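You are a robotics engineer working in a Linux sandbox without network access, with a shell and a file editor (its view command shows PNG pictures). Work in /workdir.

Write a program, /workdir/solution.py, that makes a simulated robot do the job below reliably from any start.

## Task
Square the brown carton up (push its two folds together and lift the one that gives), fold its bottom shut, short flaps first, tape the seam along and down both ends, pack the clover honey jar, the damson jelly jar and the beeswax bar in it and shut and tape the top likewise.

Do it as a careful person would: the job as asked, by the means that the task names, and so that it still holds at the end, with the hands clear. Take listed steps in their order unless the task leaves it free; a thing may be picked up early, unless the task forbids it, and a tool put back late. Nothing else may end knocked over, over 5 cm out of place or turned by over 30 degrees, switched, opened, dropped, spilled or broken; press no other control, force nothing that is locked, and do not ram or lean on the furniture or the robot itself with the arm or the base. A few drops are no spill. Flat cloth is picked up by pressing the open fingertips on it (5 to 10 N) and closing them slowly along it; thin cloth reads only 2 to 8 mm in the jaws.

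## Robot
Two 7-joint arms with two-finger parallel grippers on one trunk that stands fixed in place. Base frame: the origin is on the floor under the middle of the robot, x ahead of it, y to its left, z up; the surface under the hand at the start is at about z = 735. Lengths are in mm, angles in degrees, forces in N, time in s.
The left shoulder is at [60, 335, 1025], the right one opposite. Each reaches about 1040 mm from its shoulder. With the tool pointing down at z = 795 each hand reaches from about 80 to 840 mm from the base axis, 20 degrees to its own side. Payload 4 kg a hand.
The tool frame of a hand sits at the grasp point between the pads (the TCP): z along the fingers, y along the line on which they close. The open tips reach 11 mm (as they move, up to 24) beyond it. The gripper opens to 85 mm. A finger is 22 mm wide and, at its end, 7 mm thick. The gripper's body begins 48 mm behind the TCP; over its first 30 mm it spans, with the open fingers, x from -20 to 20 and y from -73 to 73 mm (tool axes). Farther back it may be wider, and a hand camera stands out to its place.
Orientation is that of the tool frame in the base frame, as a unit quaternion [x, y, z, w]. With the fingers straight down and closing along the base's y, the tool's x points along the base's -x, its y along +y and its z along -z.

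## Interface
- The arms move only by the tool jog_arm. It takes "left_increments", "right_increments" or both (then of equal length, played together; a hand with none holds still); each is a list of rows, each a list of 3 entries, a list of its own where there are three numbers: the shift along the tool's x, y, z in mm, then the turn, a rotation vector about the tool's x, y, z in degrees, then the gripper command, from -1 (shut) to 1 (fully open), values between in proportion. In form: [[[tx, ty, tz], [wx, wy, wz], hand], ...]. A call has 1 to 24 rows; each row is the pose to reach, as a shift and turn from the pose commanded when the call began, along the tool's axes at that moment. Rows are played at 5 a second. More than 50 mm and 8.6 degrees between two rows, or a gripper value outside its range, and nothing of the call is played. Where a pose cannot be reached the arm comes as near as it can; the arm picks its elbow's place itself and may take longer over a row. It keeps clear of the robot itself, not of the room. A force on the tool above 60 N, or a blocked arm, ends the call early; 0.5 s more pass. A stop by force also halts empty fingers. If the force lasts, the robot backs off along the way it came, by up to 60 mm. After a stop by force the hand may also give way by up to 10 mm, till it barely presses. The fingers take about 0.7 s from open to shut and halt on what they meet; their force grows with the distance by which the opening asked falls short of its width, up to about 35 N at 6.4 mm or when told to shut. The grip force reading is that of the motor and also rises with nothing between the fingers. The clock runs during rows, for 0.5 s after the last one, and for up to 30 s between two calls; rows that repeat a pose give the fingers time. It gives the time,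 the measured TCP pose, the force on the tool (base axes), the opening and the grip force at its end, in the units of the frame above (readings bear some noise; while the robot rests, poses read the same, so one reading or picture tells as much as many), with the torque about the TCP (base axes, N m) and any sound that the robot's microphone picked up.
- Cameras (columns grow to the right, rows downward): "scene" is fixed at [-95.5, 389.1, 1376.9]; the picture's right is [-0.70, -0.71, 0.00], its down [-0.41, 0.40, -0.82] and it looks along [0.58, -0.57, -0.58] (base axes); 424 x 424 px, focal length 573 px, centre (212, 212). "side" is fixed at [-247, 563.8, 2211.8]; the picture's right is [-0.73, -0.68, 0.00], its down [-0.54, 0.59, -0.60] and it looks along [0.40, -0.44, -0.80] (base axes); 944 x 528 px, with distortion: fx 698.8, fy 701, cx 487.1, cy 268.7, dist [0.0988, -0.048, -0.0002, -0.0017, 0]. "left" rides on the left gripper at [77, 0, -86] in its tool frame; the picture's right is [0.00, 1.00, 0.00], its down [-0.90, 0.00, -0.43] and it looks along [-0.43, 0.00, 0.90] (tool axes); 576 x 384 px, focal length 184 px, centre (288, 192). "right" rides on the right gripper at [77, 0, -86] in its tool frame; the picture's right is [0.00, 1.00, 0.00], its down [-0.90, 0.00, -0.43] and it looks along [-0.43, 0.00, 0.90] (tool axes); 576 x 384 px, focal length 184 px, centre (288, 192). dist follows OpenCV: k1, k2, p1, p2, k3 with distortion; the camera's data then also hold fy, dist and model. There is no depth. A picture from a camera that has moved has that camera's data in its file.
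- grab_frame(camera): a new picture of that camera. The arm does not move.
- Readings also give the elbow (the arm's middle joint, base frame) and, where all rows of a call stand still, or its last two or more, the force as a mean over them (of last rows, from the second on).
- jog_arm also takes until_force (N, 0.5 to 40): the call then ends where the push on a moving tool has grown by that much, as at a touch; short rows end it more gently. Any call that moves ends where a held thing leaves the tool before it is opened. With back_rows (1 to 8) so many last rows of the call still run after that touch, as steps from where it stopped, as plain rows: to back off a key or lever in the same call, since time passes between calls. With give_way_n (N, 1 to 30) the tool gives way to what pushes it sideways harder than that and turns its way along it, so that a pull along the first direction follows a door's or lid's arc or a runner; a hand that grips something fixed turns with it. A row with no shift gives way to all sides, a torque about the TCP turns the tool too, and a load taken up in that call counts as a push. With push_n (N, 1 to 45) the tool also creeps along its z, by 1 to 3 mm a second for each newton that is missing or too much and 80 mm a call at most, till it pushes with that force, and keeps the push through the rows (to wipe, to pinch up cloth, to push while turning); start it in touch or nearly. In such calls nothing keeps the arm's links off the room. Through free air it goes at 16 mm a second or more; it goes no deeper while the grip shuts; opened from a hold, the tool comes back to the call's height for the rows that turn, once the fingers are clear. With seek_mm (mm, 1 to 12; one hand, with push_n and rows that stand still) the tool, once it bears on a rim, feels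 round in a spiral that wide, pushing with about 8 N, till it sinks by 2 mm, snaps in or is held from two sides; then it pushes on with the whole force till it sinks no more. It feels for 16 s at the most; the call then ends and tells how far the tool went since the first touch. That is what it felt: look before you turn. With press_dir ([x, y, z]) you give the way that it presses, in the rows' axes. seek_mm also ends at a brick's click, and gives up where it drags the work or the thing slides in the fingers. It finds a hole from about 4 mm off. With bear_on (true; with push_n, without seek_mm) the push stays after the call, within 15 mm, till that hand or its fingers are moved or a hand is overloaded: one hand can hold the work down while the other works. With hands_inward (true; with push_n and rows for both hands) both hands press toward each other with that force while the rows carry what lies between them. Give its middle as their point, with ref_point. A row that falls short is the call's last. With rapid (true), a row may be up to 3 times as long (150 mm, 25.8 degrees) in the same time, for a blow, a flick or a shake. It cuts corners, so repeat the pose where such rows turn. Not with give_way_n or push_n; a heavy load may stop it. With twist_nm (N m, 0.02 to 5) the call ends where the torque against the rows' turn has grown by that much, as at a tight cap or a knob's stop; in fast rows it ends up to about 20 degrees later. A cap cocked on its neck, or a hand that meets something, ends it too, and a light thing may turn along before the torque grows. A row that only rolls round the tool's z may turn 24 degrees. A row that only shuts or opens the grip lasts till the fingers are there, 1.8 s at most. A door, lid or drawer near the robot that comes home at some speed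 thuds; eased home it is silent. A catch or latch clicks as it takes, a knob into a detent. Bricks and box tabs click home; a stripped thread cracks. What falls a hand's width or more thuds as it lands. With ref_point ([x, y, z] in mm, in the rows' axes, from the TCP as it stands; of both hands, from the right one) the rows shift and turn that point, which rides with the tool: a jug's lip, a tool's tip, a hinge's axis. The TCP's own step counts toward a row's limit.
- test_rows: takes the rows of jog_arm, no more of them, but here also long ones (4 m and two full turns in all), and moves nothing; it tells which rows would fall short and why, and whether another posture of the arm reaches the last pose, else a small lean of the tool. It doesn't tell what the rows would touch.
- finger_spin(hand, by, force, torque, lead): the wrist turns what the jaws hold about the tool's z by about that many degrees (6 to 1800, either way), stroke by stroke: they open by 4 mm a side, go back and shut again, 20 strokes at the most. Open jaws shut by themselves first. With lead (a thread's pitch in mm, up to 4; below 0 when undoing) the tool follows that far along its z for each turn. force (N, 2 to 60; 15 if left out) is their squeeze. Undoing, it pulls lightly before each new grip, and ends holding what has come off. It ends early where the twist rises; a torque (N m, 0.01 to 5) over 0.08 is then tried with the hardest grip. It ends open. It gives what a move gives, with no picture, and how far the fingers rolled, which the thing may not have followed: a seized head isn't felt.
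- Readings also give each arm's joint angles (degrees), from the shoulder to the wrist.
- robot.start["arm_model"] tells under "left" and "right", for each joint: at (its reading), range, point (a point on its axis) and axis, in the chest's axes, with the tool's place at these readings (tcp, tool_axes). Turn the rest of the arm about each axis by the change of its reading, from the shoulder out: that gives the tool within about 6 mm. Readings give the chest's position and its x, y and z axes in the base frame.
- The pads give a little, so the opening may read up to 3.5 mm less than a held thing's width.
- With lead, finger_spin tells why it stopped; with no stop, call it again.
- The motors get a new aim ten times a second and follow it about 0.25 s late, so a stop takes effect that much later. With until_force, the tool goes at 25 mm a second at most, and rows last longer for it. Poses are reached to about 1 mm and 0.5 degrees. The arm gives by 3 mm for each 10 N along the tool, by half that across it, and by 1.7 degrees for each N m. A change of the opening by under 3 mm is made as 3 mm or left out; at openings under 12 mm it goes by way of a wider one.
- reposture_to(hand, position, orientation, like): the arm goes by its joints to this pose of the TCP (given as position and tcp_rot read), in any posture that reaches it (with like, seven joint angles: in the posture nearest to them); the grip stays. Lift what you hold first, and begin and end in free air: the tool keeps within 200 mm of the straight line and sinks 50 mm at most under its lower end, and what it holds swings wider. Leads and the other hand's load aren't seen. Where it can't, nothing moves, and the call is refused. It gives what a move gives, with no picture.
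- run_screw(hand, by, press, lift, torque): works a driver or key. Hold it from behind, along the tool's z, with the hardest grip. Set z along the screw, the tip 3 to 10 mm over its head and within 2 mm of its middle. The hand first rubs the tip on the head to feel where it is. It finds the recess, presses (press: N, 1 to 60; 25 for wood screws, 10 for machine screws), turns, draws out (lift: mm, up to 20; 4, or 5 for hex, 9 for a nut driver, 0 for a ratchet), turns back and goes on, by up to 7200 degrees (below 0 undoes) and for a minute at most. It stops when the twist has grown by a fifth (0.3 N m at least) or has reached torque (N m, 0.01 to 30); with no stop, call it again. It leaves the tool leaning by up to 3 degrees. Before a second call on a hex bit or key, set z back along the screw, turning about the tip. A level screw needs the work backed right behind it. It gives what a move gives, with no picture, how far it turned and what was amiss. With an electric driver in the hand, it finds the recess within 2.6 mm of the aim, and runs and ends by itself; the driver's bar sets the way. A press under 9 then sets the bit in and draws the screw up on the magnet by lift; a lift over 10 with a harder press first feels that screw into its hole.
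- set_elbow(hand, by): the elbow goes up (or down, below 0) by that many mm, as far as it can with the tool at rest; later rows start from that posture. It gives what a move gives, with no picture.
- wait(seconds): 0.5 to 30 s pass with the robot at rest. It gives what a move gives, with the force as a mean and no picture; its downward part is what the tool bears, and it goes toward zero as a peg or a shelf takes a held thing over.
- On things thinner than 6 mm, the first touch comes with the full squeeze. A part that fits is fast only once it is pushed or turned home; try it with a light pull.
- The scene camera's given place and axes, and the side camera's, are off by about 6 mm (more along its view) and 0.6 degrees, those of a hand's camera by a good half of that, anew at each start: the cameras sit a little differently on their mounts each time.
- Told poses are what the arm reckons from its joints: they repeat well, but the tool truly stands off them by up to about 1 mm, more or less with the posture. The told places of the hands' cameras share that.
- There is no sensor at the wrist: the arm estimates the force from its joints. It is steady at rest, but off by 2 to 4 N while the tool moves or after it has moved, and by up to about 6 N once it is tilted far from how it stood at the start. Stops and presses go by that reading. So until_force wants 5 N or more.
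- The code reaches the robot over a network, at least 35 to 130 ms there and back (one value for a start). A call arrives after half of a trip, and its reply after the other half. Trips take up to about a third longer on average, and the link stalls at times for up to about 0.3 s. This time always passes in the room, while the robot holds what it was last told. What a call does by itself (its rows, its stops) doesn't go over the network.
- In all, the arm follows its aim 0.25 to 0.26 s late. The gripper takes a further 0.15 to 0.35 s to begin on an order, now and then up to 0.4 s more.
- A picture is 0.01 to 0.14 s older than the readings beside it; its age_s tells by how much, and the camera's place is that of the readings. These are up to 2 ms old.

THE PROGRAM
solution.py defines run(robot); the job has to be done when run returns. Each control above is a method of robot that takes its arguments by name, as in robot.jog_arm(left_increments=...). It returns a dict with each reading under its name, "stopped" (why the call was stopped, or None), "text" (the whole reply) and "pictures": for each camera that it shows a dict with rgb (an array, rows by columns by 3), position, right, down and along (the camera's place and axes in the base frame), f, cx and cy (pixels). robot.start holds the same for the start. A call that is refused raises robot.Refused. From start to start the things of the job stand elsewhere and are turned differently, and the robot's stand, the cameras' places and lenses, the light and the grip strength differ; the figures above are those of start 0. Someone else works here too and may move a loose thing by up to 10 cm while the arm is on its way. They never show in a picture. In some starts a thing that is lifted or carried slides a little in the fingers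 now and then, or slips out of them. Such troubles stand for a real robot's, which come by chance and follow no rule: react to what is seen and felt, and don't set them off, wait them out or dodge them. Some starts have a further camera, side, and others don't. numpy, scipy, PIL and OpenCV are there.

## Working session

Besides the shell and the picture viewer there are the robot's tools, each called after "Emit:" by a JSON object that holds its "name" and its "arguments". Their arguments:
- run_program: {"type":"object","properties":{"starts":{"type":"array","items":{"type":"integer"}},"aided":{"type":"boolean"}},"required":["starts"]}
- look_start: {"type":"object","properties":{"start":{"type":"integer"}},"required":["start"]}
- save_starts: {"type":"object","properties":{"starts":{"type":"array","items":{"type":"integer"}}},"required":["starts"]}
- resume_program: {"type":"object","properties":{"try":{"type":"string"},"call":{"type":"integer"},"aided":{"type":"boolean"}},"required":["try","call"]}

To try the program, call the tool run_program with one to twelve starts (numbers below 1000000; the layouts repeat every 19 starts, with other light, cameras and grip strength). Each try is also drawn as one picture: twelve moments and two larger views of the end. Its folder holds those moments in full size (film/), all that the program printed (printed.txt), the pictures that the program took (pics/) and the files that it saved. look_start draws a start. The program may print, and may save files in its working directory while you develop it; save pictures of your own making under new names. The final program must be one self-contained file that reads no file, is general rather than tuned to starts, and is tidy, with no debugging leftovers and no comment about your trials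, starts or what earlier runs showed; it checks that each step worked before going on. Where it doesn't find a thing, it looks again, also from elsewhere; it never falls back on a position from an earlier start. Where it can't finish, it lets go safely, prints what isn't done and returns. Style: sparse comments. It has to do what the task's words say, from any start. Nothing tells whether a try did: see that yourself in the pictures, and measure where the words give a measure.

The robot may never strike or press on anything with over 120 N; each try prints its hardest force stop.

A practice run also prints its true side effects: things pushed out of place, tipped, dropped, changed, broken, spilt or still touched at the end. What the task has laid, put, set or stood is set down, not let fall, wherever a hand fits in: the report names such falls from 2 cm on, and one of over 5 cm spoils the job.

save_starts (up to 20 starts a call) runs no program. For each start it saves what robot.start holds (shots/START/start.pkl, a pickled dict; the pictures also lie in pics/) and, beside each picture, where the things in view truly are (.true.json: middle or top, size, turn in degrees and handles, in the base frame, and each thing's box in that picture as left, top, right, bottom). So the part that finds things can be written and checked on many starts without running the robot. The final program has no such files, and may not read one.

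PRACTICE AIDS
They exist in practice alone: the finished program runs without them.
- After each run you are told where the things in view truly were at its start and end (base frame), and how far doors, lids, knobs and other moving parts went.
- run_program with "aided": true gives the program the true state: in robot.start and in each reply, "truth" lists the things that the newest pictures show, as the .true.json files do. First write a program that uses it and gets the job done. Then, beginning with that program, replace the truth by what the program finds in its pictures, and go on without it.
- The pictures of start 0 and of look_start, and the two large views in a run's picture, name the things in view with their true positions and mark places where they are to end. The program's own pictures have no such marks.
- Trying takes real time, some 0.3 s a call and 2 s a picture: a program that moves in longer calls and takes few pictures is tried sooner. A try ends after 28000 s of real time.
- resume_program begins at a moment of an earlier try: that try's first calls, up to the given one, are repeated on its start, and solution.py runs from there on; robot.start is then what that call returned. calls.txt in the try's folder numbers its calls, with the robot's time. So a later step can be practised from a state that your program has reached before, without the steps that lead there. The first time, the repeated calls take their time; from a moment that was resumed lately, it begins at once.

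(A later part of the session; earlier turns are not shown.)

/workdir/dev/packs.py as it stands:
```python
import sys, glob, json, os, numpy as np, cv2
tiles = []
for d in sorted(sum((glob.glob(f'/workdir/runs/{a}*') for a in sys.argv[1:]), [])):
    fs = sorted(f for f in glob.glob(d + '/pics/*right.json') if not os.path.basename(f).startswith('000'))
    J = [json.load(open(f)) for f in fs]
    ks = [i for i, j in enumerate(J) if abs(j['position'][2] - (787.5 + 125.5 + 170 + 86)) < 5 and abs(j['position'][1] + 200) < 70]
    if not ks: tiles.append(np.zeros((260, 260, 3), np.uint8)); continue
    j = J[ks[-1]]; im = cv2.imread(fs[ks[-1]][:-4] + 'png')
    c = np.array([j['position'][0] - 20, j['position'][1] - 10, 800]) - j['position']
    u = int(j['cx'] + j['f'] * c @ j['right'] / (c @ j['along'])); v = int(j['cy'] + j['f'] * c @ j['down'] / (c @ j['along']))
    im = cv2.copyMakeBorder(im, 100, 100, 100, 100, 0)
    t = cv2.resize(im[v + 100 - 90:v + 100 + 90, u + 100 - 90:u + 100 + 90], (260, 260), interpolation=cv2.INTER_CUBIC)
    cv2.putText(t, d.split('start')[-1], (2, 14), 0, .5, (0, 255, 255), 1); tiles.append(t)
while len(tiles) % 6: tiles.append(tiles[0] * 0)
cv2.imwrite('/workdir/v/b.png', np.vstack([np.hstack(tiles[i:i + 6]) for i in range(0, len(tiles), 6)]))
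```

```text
truly, at the end (base frame, mm): brown carton middle [515.0, -173.0, 787.0], turned -67.0 degrees; clover honey jar middle [416.0, -134.0, 775.0], turned -15.0 degrees; brown carton inside top [444.0, -203.0, 743.0], turned -67.0 degrees; damson jelly jar middle [478.0, -277.0, 775.0], turned 71.0 degrees; beeswax bar middle [447.0, -206.0, 754.0], turned 113.0 degrees; brown carton right top flap middle [473.0, -275.0, 834.0], turned to 90.0 degrees (shut 90.0, open 0.0); red tape gun middle [406.0, -431.0, 764.0], turned 20.0 degrees; brown carton right wall middle [489.0, -309.0, 787.0], turned to 87.5 degrees (shut 90.0, open 0.0); brown carton back top flap middle [411.0, -224.0, 838.0], turned to 90.3 degrees (shut 90.0, open 0.0); brown carton left top flap middle [418.0, -138.0, 834.0], turned to 90.0 degrees (shut 90.0, open 0.0); brown carton front top flap middle [480.0, -188.0, 838.0], turned to 90.3 degrees (shut 90.0, open 0.0); brown carton left wall middle [402.0, -103.0, 787.0], turned to 87.5 degrees (shut 90.0, open 0.0); brown carton back wall middle [376.0, -239.0, 787.0], turned to 92.5 degrees (shut 90.0, open 0.0); brown carton back bottom flap middle [411.0, -224.0, 737.0], turned to 90.0 degrees (shut 90.0, open 0.0); brown carton left bottom flap middle [418.0, -138.0, 740.0], turned to 89.7 degrees (shut 90.0, open 0.0); brown carton front bottom flap middle [480.0, -188.0, 737.0], turned to 90.0 degrees (shut 90.0, open 0.0)
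truly, parts that move: brown carton back wall turns from 90 (shut) to 0 (open) degrees: 178 at the start, 47.2 to 178 on the way, 92.5 at the end; brown carton back bottom flap turns from 90 (shut) to 0 (open) degrees: 0 at the start, 0 to 90.3 on the way, 90 at the end; brown carton left wall turns from 90 (shut) to 0 (open) degrees: 2 at the start, 2 to 132.8 on the way, 87.5 at the end; brown carton back top flap turns from 90 (shut) to 0 (open) degrees: 0 at the start, 0 to 90.3 on the way, 90.3 at the end; brown carton front bottom flap turns from 90 (shut) to 0 (open) degrees: 0 at the start, 0 to 90.3 on the way, 90 at the end; brown carton left bottom flap turns from 90 (shut) to 0 (open) degrees: 0 at the start, -0.2 to 149 on the way, 89.7 at the end; brown carton front top flap turns from 90 (shut) to 0 (open) degrees: 0 at the start, 0 to 90.9 on the way, 90.3 at the end; brown carton right top flap turns from 90 (shut) to 0 (open) degrees: -0 at the start, -0 to 111.8 on the way, 90 at the end
Done.

start 230: the program ran to its end; ended at 1014 s after 474 calls; force stops 0; side effects: none; picture: runs/079_start230/film.png
truly, at the start (base frame, mm): brown carton middle [393.0, -129.0, 737.0], turned -93.0 degrees; clover honey jar middle [236.0, -46.0, 768.0], turned 11.0 degrees; brown carton inside top [348.0, -126.0, 813.0], turned -93.0 degrees; damson jelly jar middle [311.0, 73.0, 768.0], turned 42.0 degrees; beeswax bar middle [600.0, 133.0, 747.0], turned 35.0 degrees; brown carton back top flap middle [473.0, -284.0, 746.0], turned to 0.0 degrees (shut 90.0, open 0.0); carton leaflet middle [692.0, -204.0, 868.0], turned -105.0 degrees; red tape gun middle [493.0, -567.0, 764.0], turned 4.0 degrees; brown carton back wall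 middle [384.0, -279.0, 746.0], turned to 178.0 degrees (shut 90.0, open 0.0); brown carton back bottom flap middle [296.0, -274.0, 746.0], turned to 0.0 degrees (shut 90.0, open 0.0); brown carton left top flap middle [479.0, -99.0, 743.0], turned to 0.0 degrees (shut 90.0, open 0.0); brown carton front top flap middle [481.0, -134.0, 737.0], turned to 0.0 degrees (shut 90.0, open 0.0); brown carton left wall middle [395.0, -94.0, 743.0], turned to 2.0 degrees (shut 90.0, open 0.0); brown carton left bottom flap middle [310.0, -89.0, 743.0], turned to 0.0 degrees (shut 90.0, open 0.0); brown carton front bottom flap middle [304.0, -124.0, 737.0], turned to 0.0 degrees (shut 90.0, open 0.0)
truly, at the end (base frame, mm): brown carton middle [482.0, -174.0, 787.0], turned -67.0 degrees; clover honey jar middle [380.0, -136.0, 775.0], turned 19.0 degrees; brown carton inside top [411.0, -204.0, 743.0], turned -67.0 degrees; damson jelly jar middle [440.0, -277.0, 775.0], turned 66.0 degrees; beeswax bar middle [411.0, -207.0, 754.0], turned 112.0 degrees; brown carton right top flap middle [440.0, -275.0, 834.0], turned to 90.0 degrees (shut 90.0, open 0.0); red tape gun middle [493.0, -566.0, 764.0], turned 4.0 degrees; brown carton right wall middle [456.0, -310.0, 787.0], turned to 87.5 degrees (shut 90.0, open 0.0); brown carton back top flap middle [378.0, -225.0, 838.0], turned to 90.3 degrees (shut 90.0, open 0.0); brown carton front top flap middle [447.0, -189.0, 838.0], turned to 90.3 degrees (shut 90.0, open 0.0); brown carton left top flap middle [385.0, -138.0, 834.0], turned to 90.0 degrees (shut 90.0, open 0.0); brown carton left wall middle [369.0, -104.0, 787.0], turned to 87.5 degrees (shut 90.0, open 0.0); brown carton back wall middle [343.0, -240.0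, 787.0], turned to 92.5 degrees (shut 90.0, open 0.0); brown carton back bottom flap middle [378.0, -225.0, 737.0], turned to 90.0 degrees (shut 90.0, open 0.0); carton leaflet middle [695.0, -202.0, 868.0], turned -105.0 degrees; brown carton left bottom flap middle [385.0, -138.0, 740.0], turned to 89.7 degrees (shut 90.0, open 0.0)
truly, parts that move: brown carton back top flap turns from 90 (shut) to 0 (open) degrees: 0 at the start, -0.1 to 90.3 on the way, 90.3 at the end; brown carton back wall turns from 90 (shut) to 0 (open) degrees: 178 at the start, 46.7 to 178 on the way, 92.5 at the end; brown carton back bottom flap turns from 90 (shut) to 0 (open) degrees: 0 at the start, 0 to 90.4 on the way, 90 at the end; brown carton left top flap turns from 90 (shut) to 0 (open) degrees: 0 at the start, 0 to 111.5 on the way, 90 at the end; brown carton front top flap turns from 90 (shut) to 0 (open) degrees: 0 at the start, 0 to 90.9 on the way, 90.3 at the end; brown carton left wall turns from 90 (shut) to 0 (open) degrees: 2 at the start, 2 to 133.3 on the way, 87.5 at the end; brown carton left bottom flap turns from 90 (shut) to 0 (open) degrees: 0 at the start, 0 to 149.9 on the way, 89.7 at the end; brown carton front bottom flap turns from 90 (shut) to 0 (open) degrees: 0 at the start, 0 to 90.3 on the way, 90 at the end
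Done.

start 231: the program ran to its end; ended at 1036 s after 491 calls; force stops 0; side effects: none; picture: runs/079_start231/film.png
truly, at the start (base frame, mm): brown carton middle [399.0, -126.0, 737.0], turned -100.0 degrees; clover honey jar middle [320.0, 67.0, 768.0], turned -147.0 degrees; brown carton inside top [355.0, -117.0, 813.0], turned -100.0 degrees; damson jelly jar middle [464.0, 112.0, 768.0], turned -32.0 degrees; beeswax bar middle [608.0, 82.0, 747.0], turned 107.0 degrees; brown carton back top flap middle [459.0, -289.0, 746.0], turned to 0.0 degrees (shut 90.0, open 0.0); brown carton right top flap middle [449.0, -323.0, 739.0], turned to -0.0 degrees (shut 90.0, open 0.0); brown carton back wall middle [372.0, -273.0, 746.0], turned to 178.0 degrees (shut 90.0, open 0.0); brown carton right wall middle [366.0, -308.0, 739.0], turned to 2.0 degrees (shut 90.0, open 0.0); brown carton front top flap middle [486.0, -142.0, 737.0], turned to 0.0 degrees (shut 90.0, open 0.0); brown carton back bottom flap middle [285.0, -257.0, 746.0], turned to 0.0 degrees (shut 90.0, open 0.0); brown carton right bottom flap middle [282.0, -292.0, 739.0], turned to -0.0 degrees (shut 90.0, open 0.0); brown carton left top flap middle [489.0, -106.0, 743.0], turned to 0.0 degrees (shut 90.0, open 0.0); carton leaflet middle [723.0, -201.0, 868.0], turned -85.0 degrees; brown carton left wall middle [405.0, -91.0, 743.0], turned to 2.0 degrees (shut 90.0, open 0.0); red tape gun middle [548.0, -518.0, 764.0], turned 3.0 degrees
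truly, at the end (base frame, mm): brown carton middle [516.0, -174.0, 787.0], turned -67.0 degrees; clover honey jar middle [416.0, -135.0, 775.0], turned -148.0 degrees; brown carton inside top [446.0, -204.0, 743.0], turned -67.0 degrees; damson jelly jar middle [476.0, -277.0, 775.0], turned -24.0 degrees; beeswax bar middle [446.0, -207.0, 754.0], turned 113.0 degrees; brown carton right top flap middle [474.0, -275.0, 834.0], turned to 90.0 degrees (shut 90.0, open 0.0); brown carton right wall middle [490.0, -310.0, 787.0], turned to 87.5 degrees (shut 90.0, open 0.0); red tape gun middle [549.0, -517.0, 764.0], turned 3.0 degrees; brown carton back top flap middle [412.0, -225.0, 838.0], turned to 90.3 degrees (shut 90.0, open 0.0); brown carton left top flap middle [419.0, -138.0, 834.0], turned to 90.0 degrees (shut 90.0, open 0.0); brown carton front top flap middle [481.0, -189.0, 838.0], turned to 90.3 degrees (shut 90.0, open 0.0); brown carton left wall middle [403.0, -104.0, 787.0], turned to 87.5 degrees (shut 90.0, open 0.0); brown carton back wall middle [377.0, -240.0, 787.0], turned to 92.5 degrees (shut 90.0, open 0.0); brown carton right bottom flap middle [474.0, -275.0, 740.0], turned to 89.7 degrees (shut 90.0, open 0.0); brown carton back bottom flap middle [412.0, -225.0, 737.0], turned to 90.0 degrees (shut 90.0, open 0.0); brown carton left bottom flap middle [419.0, -138.0, 740.0], turned to 89.7 degrees (shut 90.0, open 0.0)
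truly, parts that move: brown carton back top flap turns from 90 (shut) to 0 (open) degrees: 0 at the start, -0.5 to 90.3 on the way, 90.3 at the end; brown carton right top flap turns from 90 (shut) to 0 (open) degrees: -0 at the start, -0 to 110.9 on the way, 90 at the end; brown carton back wall turns from 90 (shut) to 0 (open) degrees: 178 at the start, 47.8 to 178 on the way, 92.5 at the end; brown carton right wall turns from 90 (shut) to 0 (open) degrees: 2 at the start, 2 to 132.2 on the way, 87.5 at the end; brown carton front top flap turns from 90 (shut) to 0 (open) degrees: 0 at the start, 0 to 90.9 on the way, 90.3 at the end; brown carton back bottom flap turns from 90 (shut) to 0 (open) degrees: 0 at the start, 0 to 90.4 on the way, 90 at the end; brown carton right bottom flap turns from 90 (shut) to 0 (open) degrees: -0 at the start, -0 to 148.7 on the way, 89.7 at the end; brown carton left top flap turns from 90 (shut) to 0 (open) degrees: 0 at the start, 0 to 111.7 on the way, 90 at the end
Done.

start 232: the program ran to its end; ended at 1017 s after 494 calls; force stops 0; side effects: none; picture: runs/079_start232/film.png
truly, at the start (base frame, mm): brown carton middle [368.0, -176.0, 737.0], turned -92.0 degrees; clover honey jar middle [254.0, 26.0, 768.0], turned -52.0 degrees; brown carton inside top [324.0, -174.0, 813.0], turned -92.0 degrees; damson jelly jar middle [498.0, 51.0, 768.0], turned -81.0 degrees; beeswax bar middle [360.0, 75.0, 747.0], turned 131.0 degrees; brown carton back top flap middle [452.0, -329.0, 746.0], turned to 0.0 degrees (shut 90.0, open 0.0); brown carton right top flap middle [447.0, -364.0, 739.0], turned to -0.0 degrees (shut 90.0, open 0.0); brown carton back wall middle [363.0, -325.0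, 746.0], turned to 178.0 degrees (shut 90.0, open 0.0); brown carton right wall middle [362.0, -361.0, 739.0], turned to 2.0 degrees (shut 90.0, open 0.0); carton leaflet middle [711.0, -270.0, 868.0], turned -88.0 degrees; red tape gun middle [394.0, -581.0, 764.0], turned 23.0 degrees; brown carton right bottom flap middle [277.0, -358.0, 739.0], turned to -0.0 degrees (shut 90.0, open 0.0); brown carton front top flap middle [457.0, -179.0, 737.0], turned to 0.0 degrees (shut 90.0, open 0.0); brown carton back bottom flap middle [274.0, -322.0, 746.0], turned to 0.0 degrees (shut 90.0, open 0.0); brown carton left top flap middle [454.0, -144.0, 743.0], turned to 0.0 degrees (shut 90.0, open 0.0); brown carton left wall middle [370.0, -141.0, 743.0], turned to 2.0 degrees (shut 90.0, open 0.0)
truly, at the end (base frame, mm): brown carton middle [516.0, -174.0, 787.0], turned -67.0 degrees; clover honey jar middle [416.0, -139.0, 775.0], turned -44.0 degrees; brown carton inside top [445.0, -204.0, 743.0], turned -67.0 degrees; damson jelly jar middle [475.0, -281.0, 775.0], turned -73.0 degrees; beeswax bar middle [446.0, -209.0, 754.0], turned 113.0 degrees; brown carton right top flap middle [473.0, -275.0, 834.0], turned to 90.0 degrees (shut 90.0, open 0.0); brown carton right wall middle [489.0, -310.0, 787.0], turned to 87.4 degrees (shut 90.0, open 0.0); red tape gun middle [395.0, -582.0, 764.0], turned 23.0 degrees; brown carton back top flap middle [412.0, -225.0, 838.0], turned to 90.3 degrees (shut 90.0, open 0.0); brown carton left top flap middle [419.0, -138.0, 834.0], turned to 90.0 degrees (shut 90.0, open 0.0); brown carton front top flap middle [480.0, -189.0, 838.0], turned to 90.3 degrees (shut 90.0, open 0.0); brown carton left wall middle [403.0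, -104.0, 787.0], turned to 87.4 degrees (shut 90.0, open 0.0); brown carton back wall middle [377.0, -239.0, 787.0], turned to 92.6 degrees (shut 90.0, open 0.0); brown carton right bottom flap middle [473.0, -275.0, 740.0], turned to 89.7 degrees (shut 90.0, open 0.0); carton leaflet middle [711.0, -270.0, 868.0], turned -88.0 degrees; brown carton back bottom flap middle [412.0, -225.0, 737.0], turned to 90.0 degrees (shut 90.0, open 0.0)
truly, parts that move: brown carton back top flap turns from 90 (shut) to 0 (open) degrees: 0 at the start, -0.2 to 90.3 on the way, 90.3 at the end; brown carton right top flap turns from 90 (shut) to 0 (open) degrees: -0 at the start, -0 to 110.8 on the way, 90 at the end; brown carton back wall turns from 90 (shut) to 0 (open) degrees: 178 at the start, 48.1 to 178 on the way, 92.6 at the end; brown carton right wall turns from 90 (shut) to 0 (open) degrees: 2 at the start, 2 to 131.9 on the way, 87.4 at the end; brown carton right bottom flap turns from 90 (shut) to 0 (open) degrees: -0 at the start, -0.7 to 148.5 on the way, 89.7 at the end; brown carton front top flap turns from 90 (shut) to 0 (open) degrees: 0 at the start, 0 to 90.9 on the way, 90.3 at the end; brown carton back bottom flap turns from 90 (shut) to 0 (open) degrees: 0 at the start, -0.2 to 90.4 on the way, 90 at the end; brown carton left top flap turns from 90 (shut) to 0 (open) degrees: 0 at the start, 0 to 110.4 on the way, 90 at the end
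Done.

start 233: the program ran to its end; ended at 897 s after 431 calls; force stops 0; side effects: none; picture: runs/079_start233/film.png
truly, at the start (base frame, mm): brown carton middle [497.0, -128.0, 737.0], turned -84.0 degrees; clover honey jar middle [581.0, 99.0, 768.0], turned -84.0 degrees; brown carton inside top [453.0, -133.0, 813.0], turned -84.0 degrees; damson jelly jar middle [664.0, 55.0, 768.0], turned 117.0 degrees; beeswax bar middle [481.0, 190.0, 747.0], turned 5.0 degrees; brown carton back wall middle [514.0, -277.0, 746.0], turned to 178.0 degrees (shut 90.0, open 0.0); brown carton back bottom flap middle [425.0, -287.0, 746.0], turned to 0.0 degrees (shut 90.0, open 0.0); brown carton right wall middle [518.0, -312.0, 739.0], turned to 2.0 degrees (shut 90.0, open 0.0); brown carton back top flap middle [602.0, -267.0, 746.0], turned to 0.0 degrees (shut 90.0, open 0.0); brown carton left wall middle [494.0, -93.0, 743.0], turned to 2.0 degrees (shut 90.0, open 0.0); brown carton right bottom flap middle [433.0, -321.0, 739.0], turned to -0.0 degrees (shut 90.0, open 0.0); brown carton front bottom flap middle [409.0, -138.0, 737.0], turned to 0.0 degrees (shut 90.0, open 0.0); brown carton right top flap middle [602.0, -303.0, 739.0], turned to -0.0 degrees (shut 90.0, open 0.0); brown carton left bottom flap middle [409.0, -102.0, 743.0], turned to 0.0 degrees (shut 90.0, open 0.0); brown carton front top flap middle [586.0, -118.0, 737.0], turned to 0.0 degrees (shut 90.0, open 0.0); brown carton left top flap middle [578.0, -84.0, 743.0], turned to 0.0 degrees (shut 90.0, open 0.0)
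truly, at the end (base frame, mm): brown carton middle [527.0, -174.0, 787.0], turned -67.0 degrees; clover honey jar middle [427.0, -137.0, 775.0], turned 14.0 degrees; brown carton inside top [456.0, -203.0, 743.0], turned -67.0 degrees; damson jelly jar middle [487.0, -279.0, 775.0], turned 124.0 degrees; beeswax bar middle [456.0, -206.0, 754.0], turned -67.0 degrees; brown carton right top flap middle [484.0, -275.0, 834.0], turned to 90.0 degrees (shut 90.0, open 0.0); red tape gun middle [519.0, -521.0, 764.0], turned -4.0 degrees; brown carton right wall middle [501.0, -310.0, 787.0], turned to 87.4 degrees (shut 90.0, open 0.0); brown carton back top flap middle [423.0, -224.0, 838.0], turned to 90.3 degrees (shut 90.0, open 0.0); brown carton left top flap middle [430.0, -138.0, 834.0], turned to 90.0 degrees (shut 90.0, open 0.0); brown carton front top flap middle [492.0, -188.0, 838.0], turned to 90.3 degrees (shut 90.0, open 0.0); brown carton left wall middle [414.0, -103.0, 787.0], turned to 87.4 degrees (shut 90.0, open 0.0); brown carton back wall middle [388.0, -239.0, 787.0], turned to 92.6 degrees (shut 90.0, open 0.0); brown carton back bottom flap middle [423.0, -224.0, 737.0], turned to 90.0 degrees (shut 90.0, open 0.0); brown carton left bottom flap middle [430.0, -138.0, 740.0], turned to 89.7 degrees (shut 90.0, open 0.0); brown carton front bottom flap middle [492.0, -188.0, 737.0], turned to 90.0 degrees (shut 90.0, open 0.0)
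truly, parts that move: brown carton back wall turns from 90 (shut) to 0 (open) degrees: 178 at the start, 47.3 to 178 on the way, 92.6 at the end; brown carton back bottom flap turns from 90 (shut) to 0 (open) degrees: 0 at the start, 0 to 90.4 on the way, 90 at the end; brown carton right wall turns from 90 (shut) to 0 (open) degrees: 2 at the start, 2 to 132.7 on the way, 87.4 at the end; brown carton back top flap turns from 90 (shut) to 0 (open) degrees: 0 at the start, 0 to 90.3 on the way, 90.3 at the end; brown carton left wall turns from 90 (shut) to 0 (open) degrees: 2 at the start, 2 to 132.7 on the way, 87.4 at the end; brown carton right bottom flap turns from 90 (shut) to 0 (open) degrees: -0 at the start, -0.6 to 149.1 on the way, 89.7 at the end; brown carton front bottom flap turns from 90 (shut) to 0 (open) degrees: 0 at the start, 0 to 90.4 on the way, 90 at the end; brown carton right top flap turns from 90 (shut) to 0 (open) degrees: -0 at the start, -0 to 111.1 on the way, 90 at the end
Done.

start 234: the program ran to its end; ended at 946 s after 432 calls; force stops 0; side effects: none; picture: runs/079_start234/film.png
truly, at the start (base frame, mm): brown carton middle [392.0, 60.0, 737.0], turned -90.0 degrees; clover honey jar middle [414.0, 227.0, 768.0], turned 62.0 degrees; brown carton inside top [347.0, 60.0, 813.0], turned -90.0 degrees; damson jelly jar middle [560.0, 214.0, 768.0], turned 101.0 degrees; beeswax bar middle [678.0, 147.0, 747.0], turned -32.0 degrees; brown carton back top flap middle [480.0, -91.0, 746.0], turned to 0.0 degrees (shut 90.0, open 0.0); brown carton back wall middle [391.0, -90.0, 746.0], turned to 178.0 degrees (shut 90.0, open 0.0); brown carton right top flap middle [476.0, -126.0, 739.0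], turned to -0.0 degrees (shut 90.0, open 0.0); brown carton right wall middle [391.0, -126.0, 739.0], turned to 2.0 degrees (shut 90.0, open 0.0); brown carton back bottom flap middle [302.0, -90.0, 746.0], turned to 0.0 degrees (shut 90.0, open 0.0); brown carton right bottom flap middle [306.0, -125.0, 739.0], turned to -0.0 degrees (shut 90.0, open 0.0); brown carton front top flap middle [481.0, 59.0, 737.0], turned to 0.0 degrees (shut 90.0, open 0.0); brown carton left top flap middle [477.0, 94.0, 743.0], turned to 0.0 degrees (shut 90.0, open 0.0); brown carton left wall middle [392.0, 95.0, 743.0], turned to 2.0 degrees (shut 90.0, open 0.0); brown carton front bottom flap middle [303.0, 60.0, 737.0], turned to 0.0 degrees (shut 90.0, open 0.0); brown carton left bottom flap middle [307.0, 95.0, 743.0], turned to 0.0 degrees (shut 90.0, open 0.0)
truly, at the end (base frame, mm): brown carton middle [516.0, -174.0, 787.0], turned -67.0 degrees; clover honey jar middle [415.0, -139.0, 775.0], turned 70.0 degrees; brown carton inside top [445.0, -204.0, 743.0], turned -67.0 degrees; damson jelly jar middle [474.0, -280.0, 775.0], turned 109.0 degrees; beeswax bar middle [445.0, -210.0, 754.0], turned -67.0 degrees; brown carton right top flap middle [474.0, -275.0, 834.0], turned to 90.0 degrees (shut 90.0, open 0.0); brown carton right wall middle [490.0, -310.0, 787.0], turned to 87.4 degrees (shut 90.0, open 0.0); red tape gun middle [563.0, -499.0, 764.0], turned 14.0 degrees; brown carton back top flap middle [412.0, -225.0, 838.0], turned to 90.3 degrees (shut 90.0, open 0.0); brown carton left top flap middle [419.0, -139.0, 834.0], turned to 90.0 degrees (shut 90.0, open 0.0); brown carton front top flap middle [481.0, -189.0, 838.0], turned to 90.3 degrees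 (shut 90.0, open 0.0); brown carton left wall middle [402.0, -104.0, 787.0], turned to 87.4 degrees (shut 90.0, open 0.0); brown carton back wall middle [377.0, -240.0, 787.0], turned to 92.6 degrees (shut 90.0, open 0.0); brown carton back bottom flap middle [412.0, -225.0, 737.0], turned to 90.0 degrees (shut 90.0, open 0.0); brown carton left bottom flap middle [419.0, -139.0, 740.0], turned to 89.7 degrees (shut 90.0, open 0.0); brown carton front bottom flap middle [481.0, -189.0, 737.0], turned to 90.0 degrees (shut 90.0, open 0.0)
truly, parts that move: brown carton back top flap turns from 90 (shut) to 0 (open) degrees: 0 at the start, 0 to 90.3 on the way, 90.3 at the end; brown carton back wall turns from 90 (shut) to 0 (open) degrees: 178 at the start, 47.5 to 178 on the way, 92.6 at the end; brown carton right top flap turns from 90 (shut) to 0 (open) degrees: -0 at the start, -0 to 111.1 on the way, 90 at the end; brown carton right wall turns from 90 (shut) to 0 (open) degrees: 2 at the start, 2 to 132.5 on the way, 87.4 at the end; brown carton back bottom flap turns from 90 (shut) to 0 (open) degrees: 0 at the start, 0 to 90.3 on the way, 90 at the end; brown carton right bottom flap turns from 90 (shut) to 0 (open) degrees: -0 at the start, -0 to 148.8 on the way, 89.7 at the end; brown carton front top flap turns from 90 (shut) to 0 (open) degrees: 0 at the start, -0.2 to 90.9 on the way, 90.3 at the end; brown carton left top flap turns from 90 (shut) to 0 (open) degrees: 0 at the start, 0 to 110.8 on the way, 90 at the end
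Done.

start 235: the program ran to its end; ended at 967 s after 475 calls; force stops 0; side effects: none; picture: runs/079_start235/film.png
truly, at the start (base frame, mm): brown carton middle [412.0, -151.0, 737.0], turned -90.0 degrees; clover honey jar middle [482.0, 173.0, 768.0], turned -95.0 degrees; brown carton inside top [367.0, -151.0, 813.0], turned -90.0 degrees; damson jelly jar middle [558.0, 68.0, 768.0], turned 1.0 degrees; beeswax bar middle [346.0, 61.0, 747.0], turned 84.0 degrees; brown carton back top flap middle [500.0, -302.0, 746.0], turned to 0.0 degrees (shut 90.0, open 0.0); brown carton right top flap middle [495.0, -337.0, 739.0], turned to -0.0 degrees (shut 90.0, open 0.0); red tape gun middle [444.0, -513.0, 764.0], turned 5.0 degrees; brown carton back wall middle [411.0, -301.0, 746.0], turned to 178.0 degrees (shut 90.0, open 0.0); brown carton right wall middle [411.0, -336.0, 739.0], turned to 2.0 degrees (shut 90.0, open 0.0); carton leaflet middle [759.0, -200.0, 868.0], turned -90.0 degrees; brown carton right bottom flap middle [326.0, -336.0, 739.0], turned to -0.0 degrees (shut 90.0, open 0.0); brown carton back bottom flap middle [322.0, -300.0, 746.0], turned to 0.0 degrees (shut 90.0, open 0.0); brown carton front top flap middle [501.0, -152.0, 737.0], turned to 0.0 degrees (shut 90.0, open 0.0); brown carton left top flap middle [497.0, -117.0, 743.0], turned to 0.0 degrees (shut 90.0, open 0.0); brown carton left wall middle [412.0, -116.0, 743.0], turned to 2.0 degrees (shut 90.0, open 0.0)
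truly, at the end (base frame, mm): brown carton middle [516.0, -174.0, 787.0], turned -67.0 degrees; clover honey jar middle [416.0, -137.0, 775.0], turned -87.0 degrees; brown carton inside top [445.0, -204.0, 743.0], turned -67.0 degrees; damson jelly jar middle [475.0, -279.0, 775.0], turned 12.0 degrees; beeswax bar middle [444.0, -208.0, 754.0], turned 113.0 degrees; brown carton right top flap middle [473.0, -275.0, 834.0], turned to 90.0 degrees (shut 90.0, open 0.0); red tape gun middle [445.0, -513.0, 764.0], turned 5.0 degrees; brown carton right wall middle [489.0, -310.0, 787.0], turned to 87.5 degrees (shut 90.0, open 0.0); brown carton back top flap middle [412.0, -225.0, 838.0], turned to 90.3 degrees (shut 90.0, open 0.0); brown carton left top flap middle [419.0, -138.0, 834.0], turned to 90.0 degrees (shut 90.0, open 0.0); brown carton front top flap middle [480.0, -189.0, 838.0], turned to 90.3 degrees (shut 90.0, open 0.0); brown carton left wall middle [403.0, -104.0, 787.0], turned to 87.5 degrees (shut 90.0, open 0.0); brown carton back wall middle [376.0, -239.0, 787.0], turned to 92.5 degrees (shut 90.0, open 0.0); brown carton right bottom flap middle [473.0, -275.0, 740.0], turned to 89.7 degrees (shut 90.0, open 0.0); brown carton back bottom flap middle [412.0, -225.0, 737.0], turned to 90.0 degrees (shut 90.0, open 0.0); brown carton left bottom flap middle [419.0, -138.0, 740.0], turned to 89.7 degrees (shut 90.0, open 0.0)
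truly, parts that move: brown carton back top flap turns from 90 (shut) to 0 (open) degrees: 0 at the start, 0 to 90.3 on the way, 90.3 at the end; brown carton right top flap turns from 90 (shut) to 0 (open) degrees: -0 at the start, -0 to 110.5 on the way, 90 at the end; brown carton back wall turns from 90 (shut) to 0 (open) degrees: 178 at the start, 46.2 to 178 on the way, 92.5 at the end; brown carton right wall turns from 90 (shut) to 0 (open) degrees: 2 at the start, 2 to 133.8 on the way, 87.5 at the end; brown carton right bottom flap turns from 90 (shut) to 0 (open) degrees: -0 at the start, -0.1 to 148.6 on the way, 89.7 at the end; brown carton back bottom flap turns from 90 (shut) to 0 (open) degrees: 0 at the start, 0 to 90.3 on the way, 90 at the end; brown carton front top flap turns from 90 (shut) to 0 (open) degrees: 0 at the start, 0 to 90.9 on the way, 90.3 at the end; brown carton left top flap turns from 90 (shut) to 0 (open) degrees: 0 at the start, 0 to 110.9 on the way, 90 at the end
Done.
```

```bash
cd /workdir/dev; cat tapes.py; python tapes.py 079; python packs.py 079; cmp ../solution.py ../sol079.py && echo same
```

```text
import sys, glob, json, os, numpy as np, cv2
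rows = []
for d in sorted(sum((glob.glob(f'/workdir/runs/{a}*') for a in sys.argv[1:]), [])):
    fs = sorted(f for f in glob.glob(d + '/pics/*.json') if not os.path.basename(f).startswith('000'))
    J = [json.load(open(f)) for f in fs]
    got = {}
    for i, (f, j) in enumerate(zip(fs, J)):
        p = j['position']
        if f.endswith('left.json') and i + 1 < len(fs) and fs[i + 1].endswith('right.json') and J[i + 1]['position'][1] < -380 and -60 < p[1] < 50 and 280 < p[0] < 420 and abs(J[i + 1]['position'][2] - p[2]) < 4:
            got['bottom' if p[2] > 1075 else 'top'] = i, p[2] - 196
    tiles = []
    for k in ('bottom', 'top'):
        for s in (0, 1):
            if k not in got: tiles.append(np.zeros((200, 200, 3), np.uint8)); continue
            i, z = got[k]; j = J[i + s]; im = cv2.imread(fs[i + s][:-4] + 'png')
            side = 1 - 2 * s
            c = np.array([445 - side * 75 * np.sin(np.radians(23)), -204 + side * 75 * np.cos(np.radians(23)), z - 25]) - j['position']
            u = int(j['cx'] + j['f'] * c @ j['right'] / (c @ j['along'])); v = int(j['cy'] + j['f'] * c @ j['down'] / (c @ j['along']))
            im = cv2.copyMakeBorder(im, 100, 100, 100, 100, 0)
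            t = cv2.resize(im[v + 100 - 85:v + 100 + 85, u + 100 - 85:u + 100 + 85], (200, 200), interpolation=cv2.INTER_CUBIC)
            cv2.putText(t, d.split('start')[-1] + ' ' + k[0] + 'LR'[s], (2, 14), 0, .5, (0, 255, 255), 1)
            tiles.append(t)
    rows.append(np.hstack(tiles))
if len(rows) % 2: rows.append(rows[0] * 0)
cv2.imwrite('/workdir/v/a.png', np.vstack([np.hstack(rows[i:i + 2]) for i in range(0, len(rows), 2)]))
same
```

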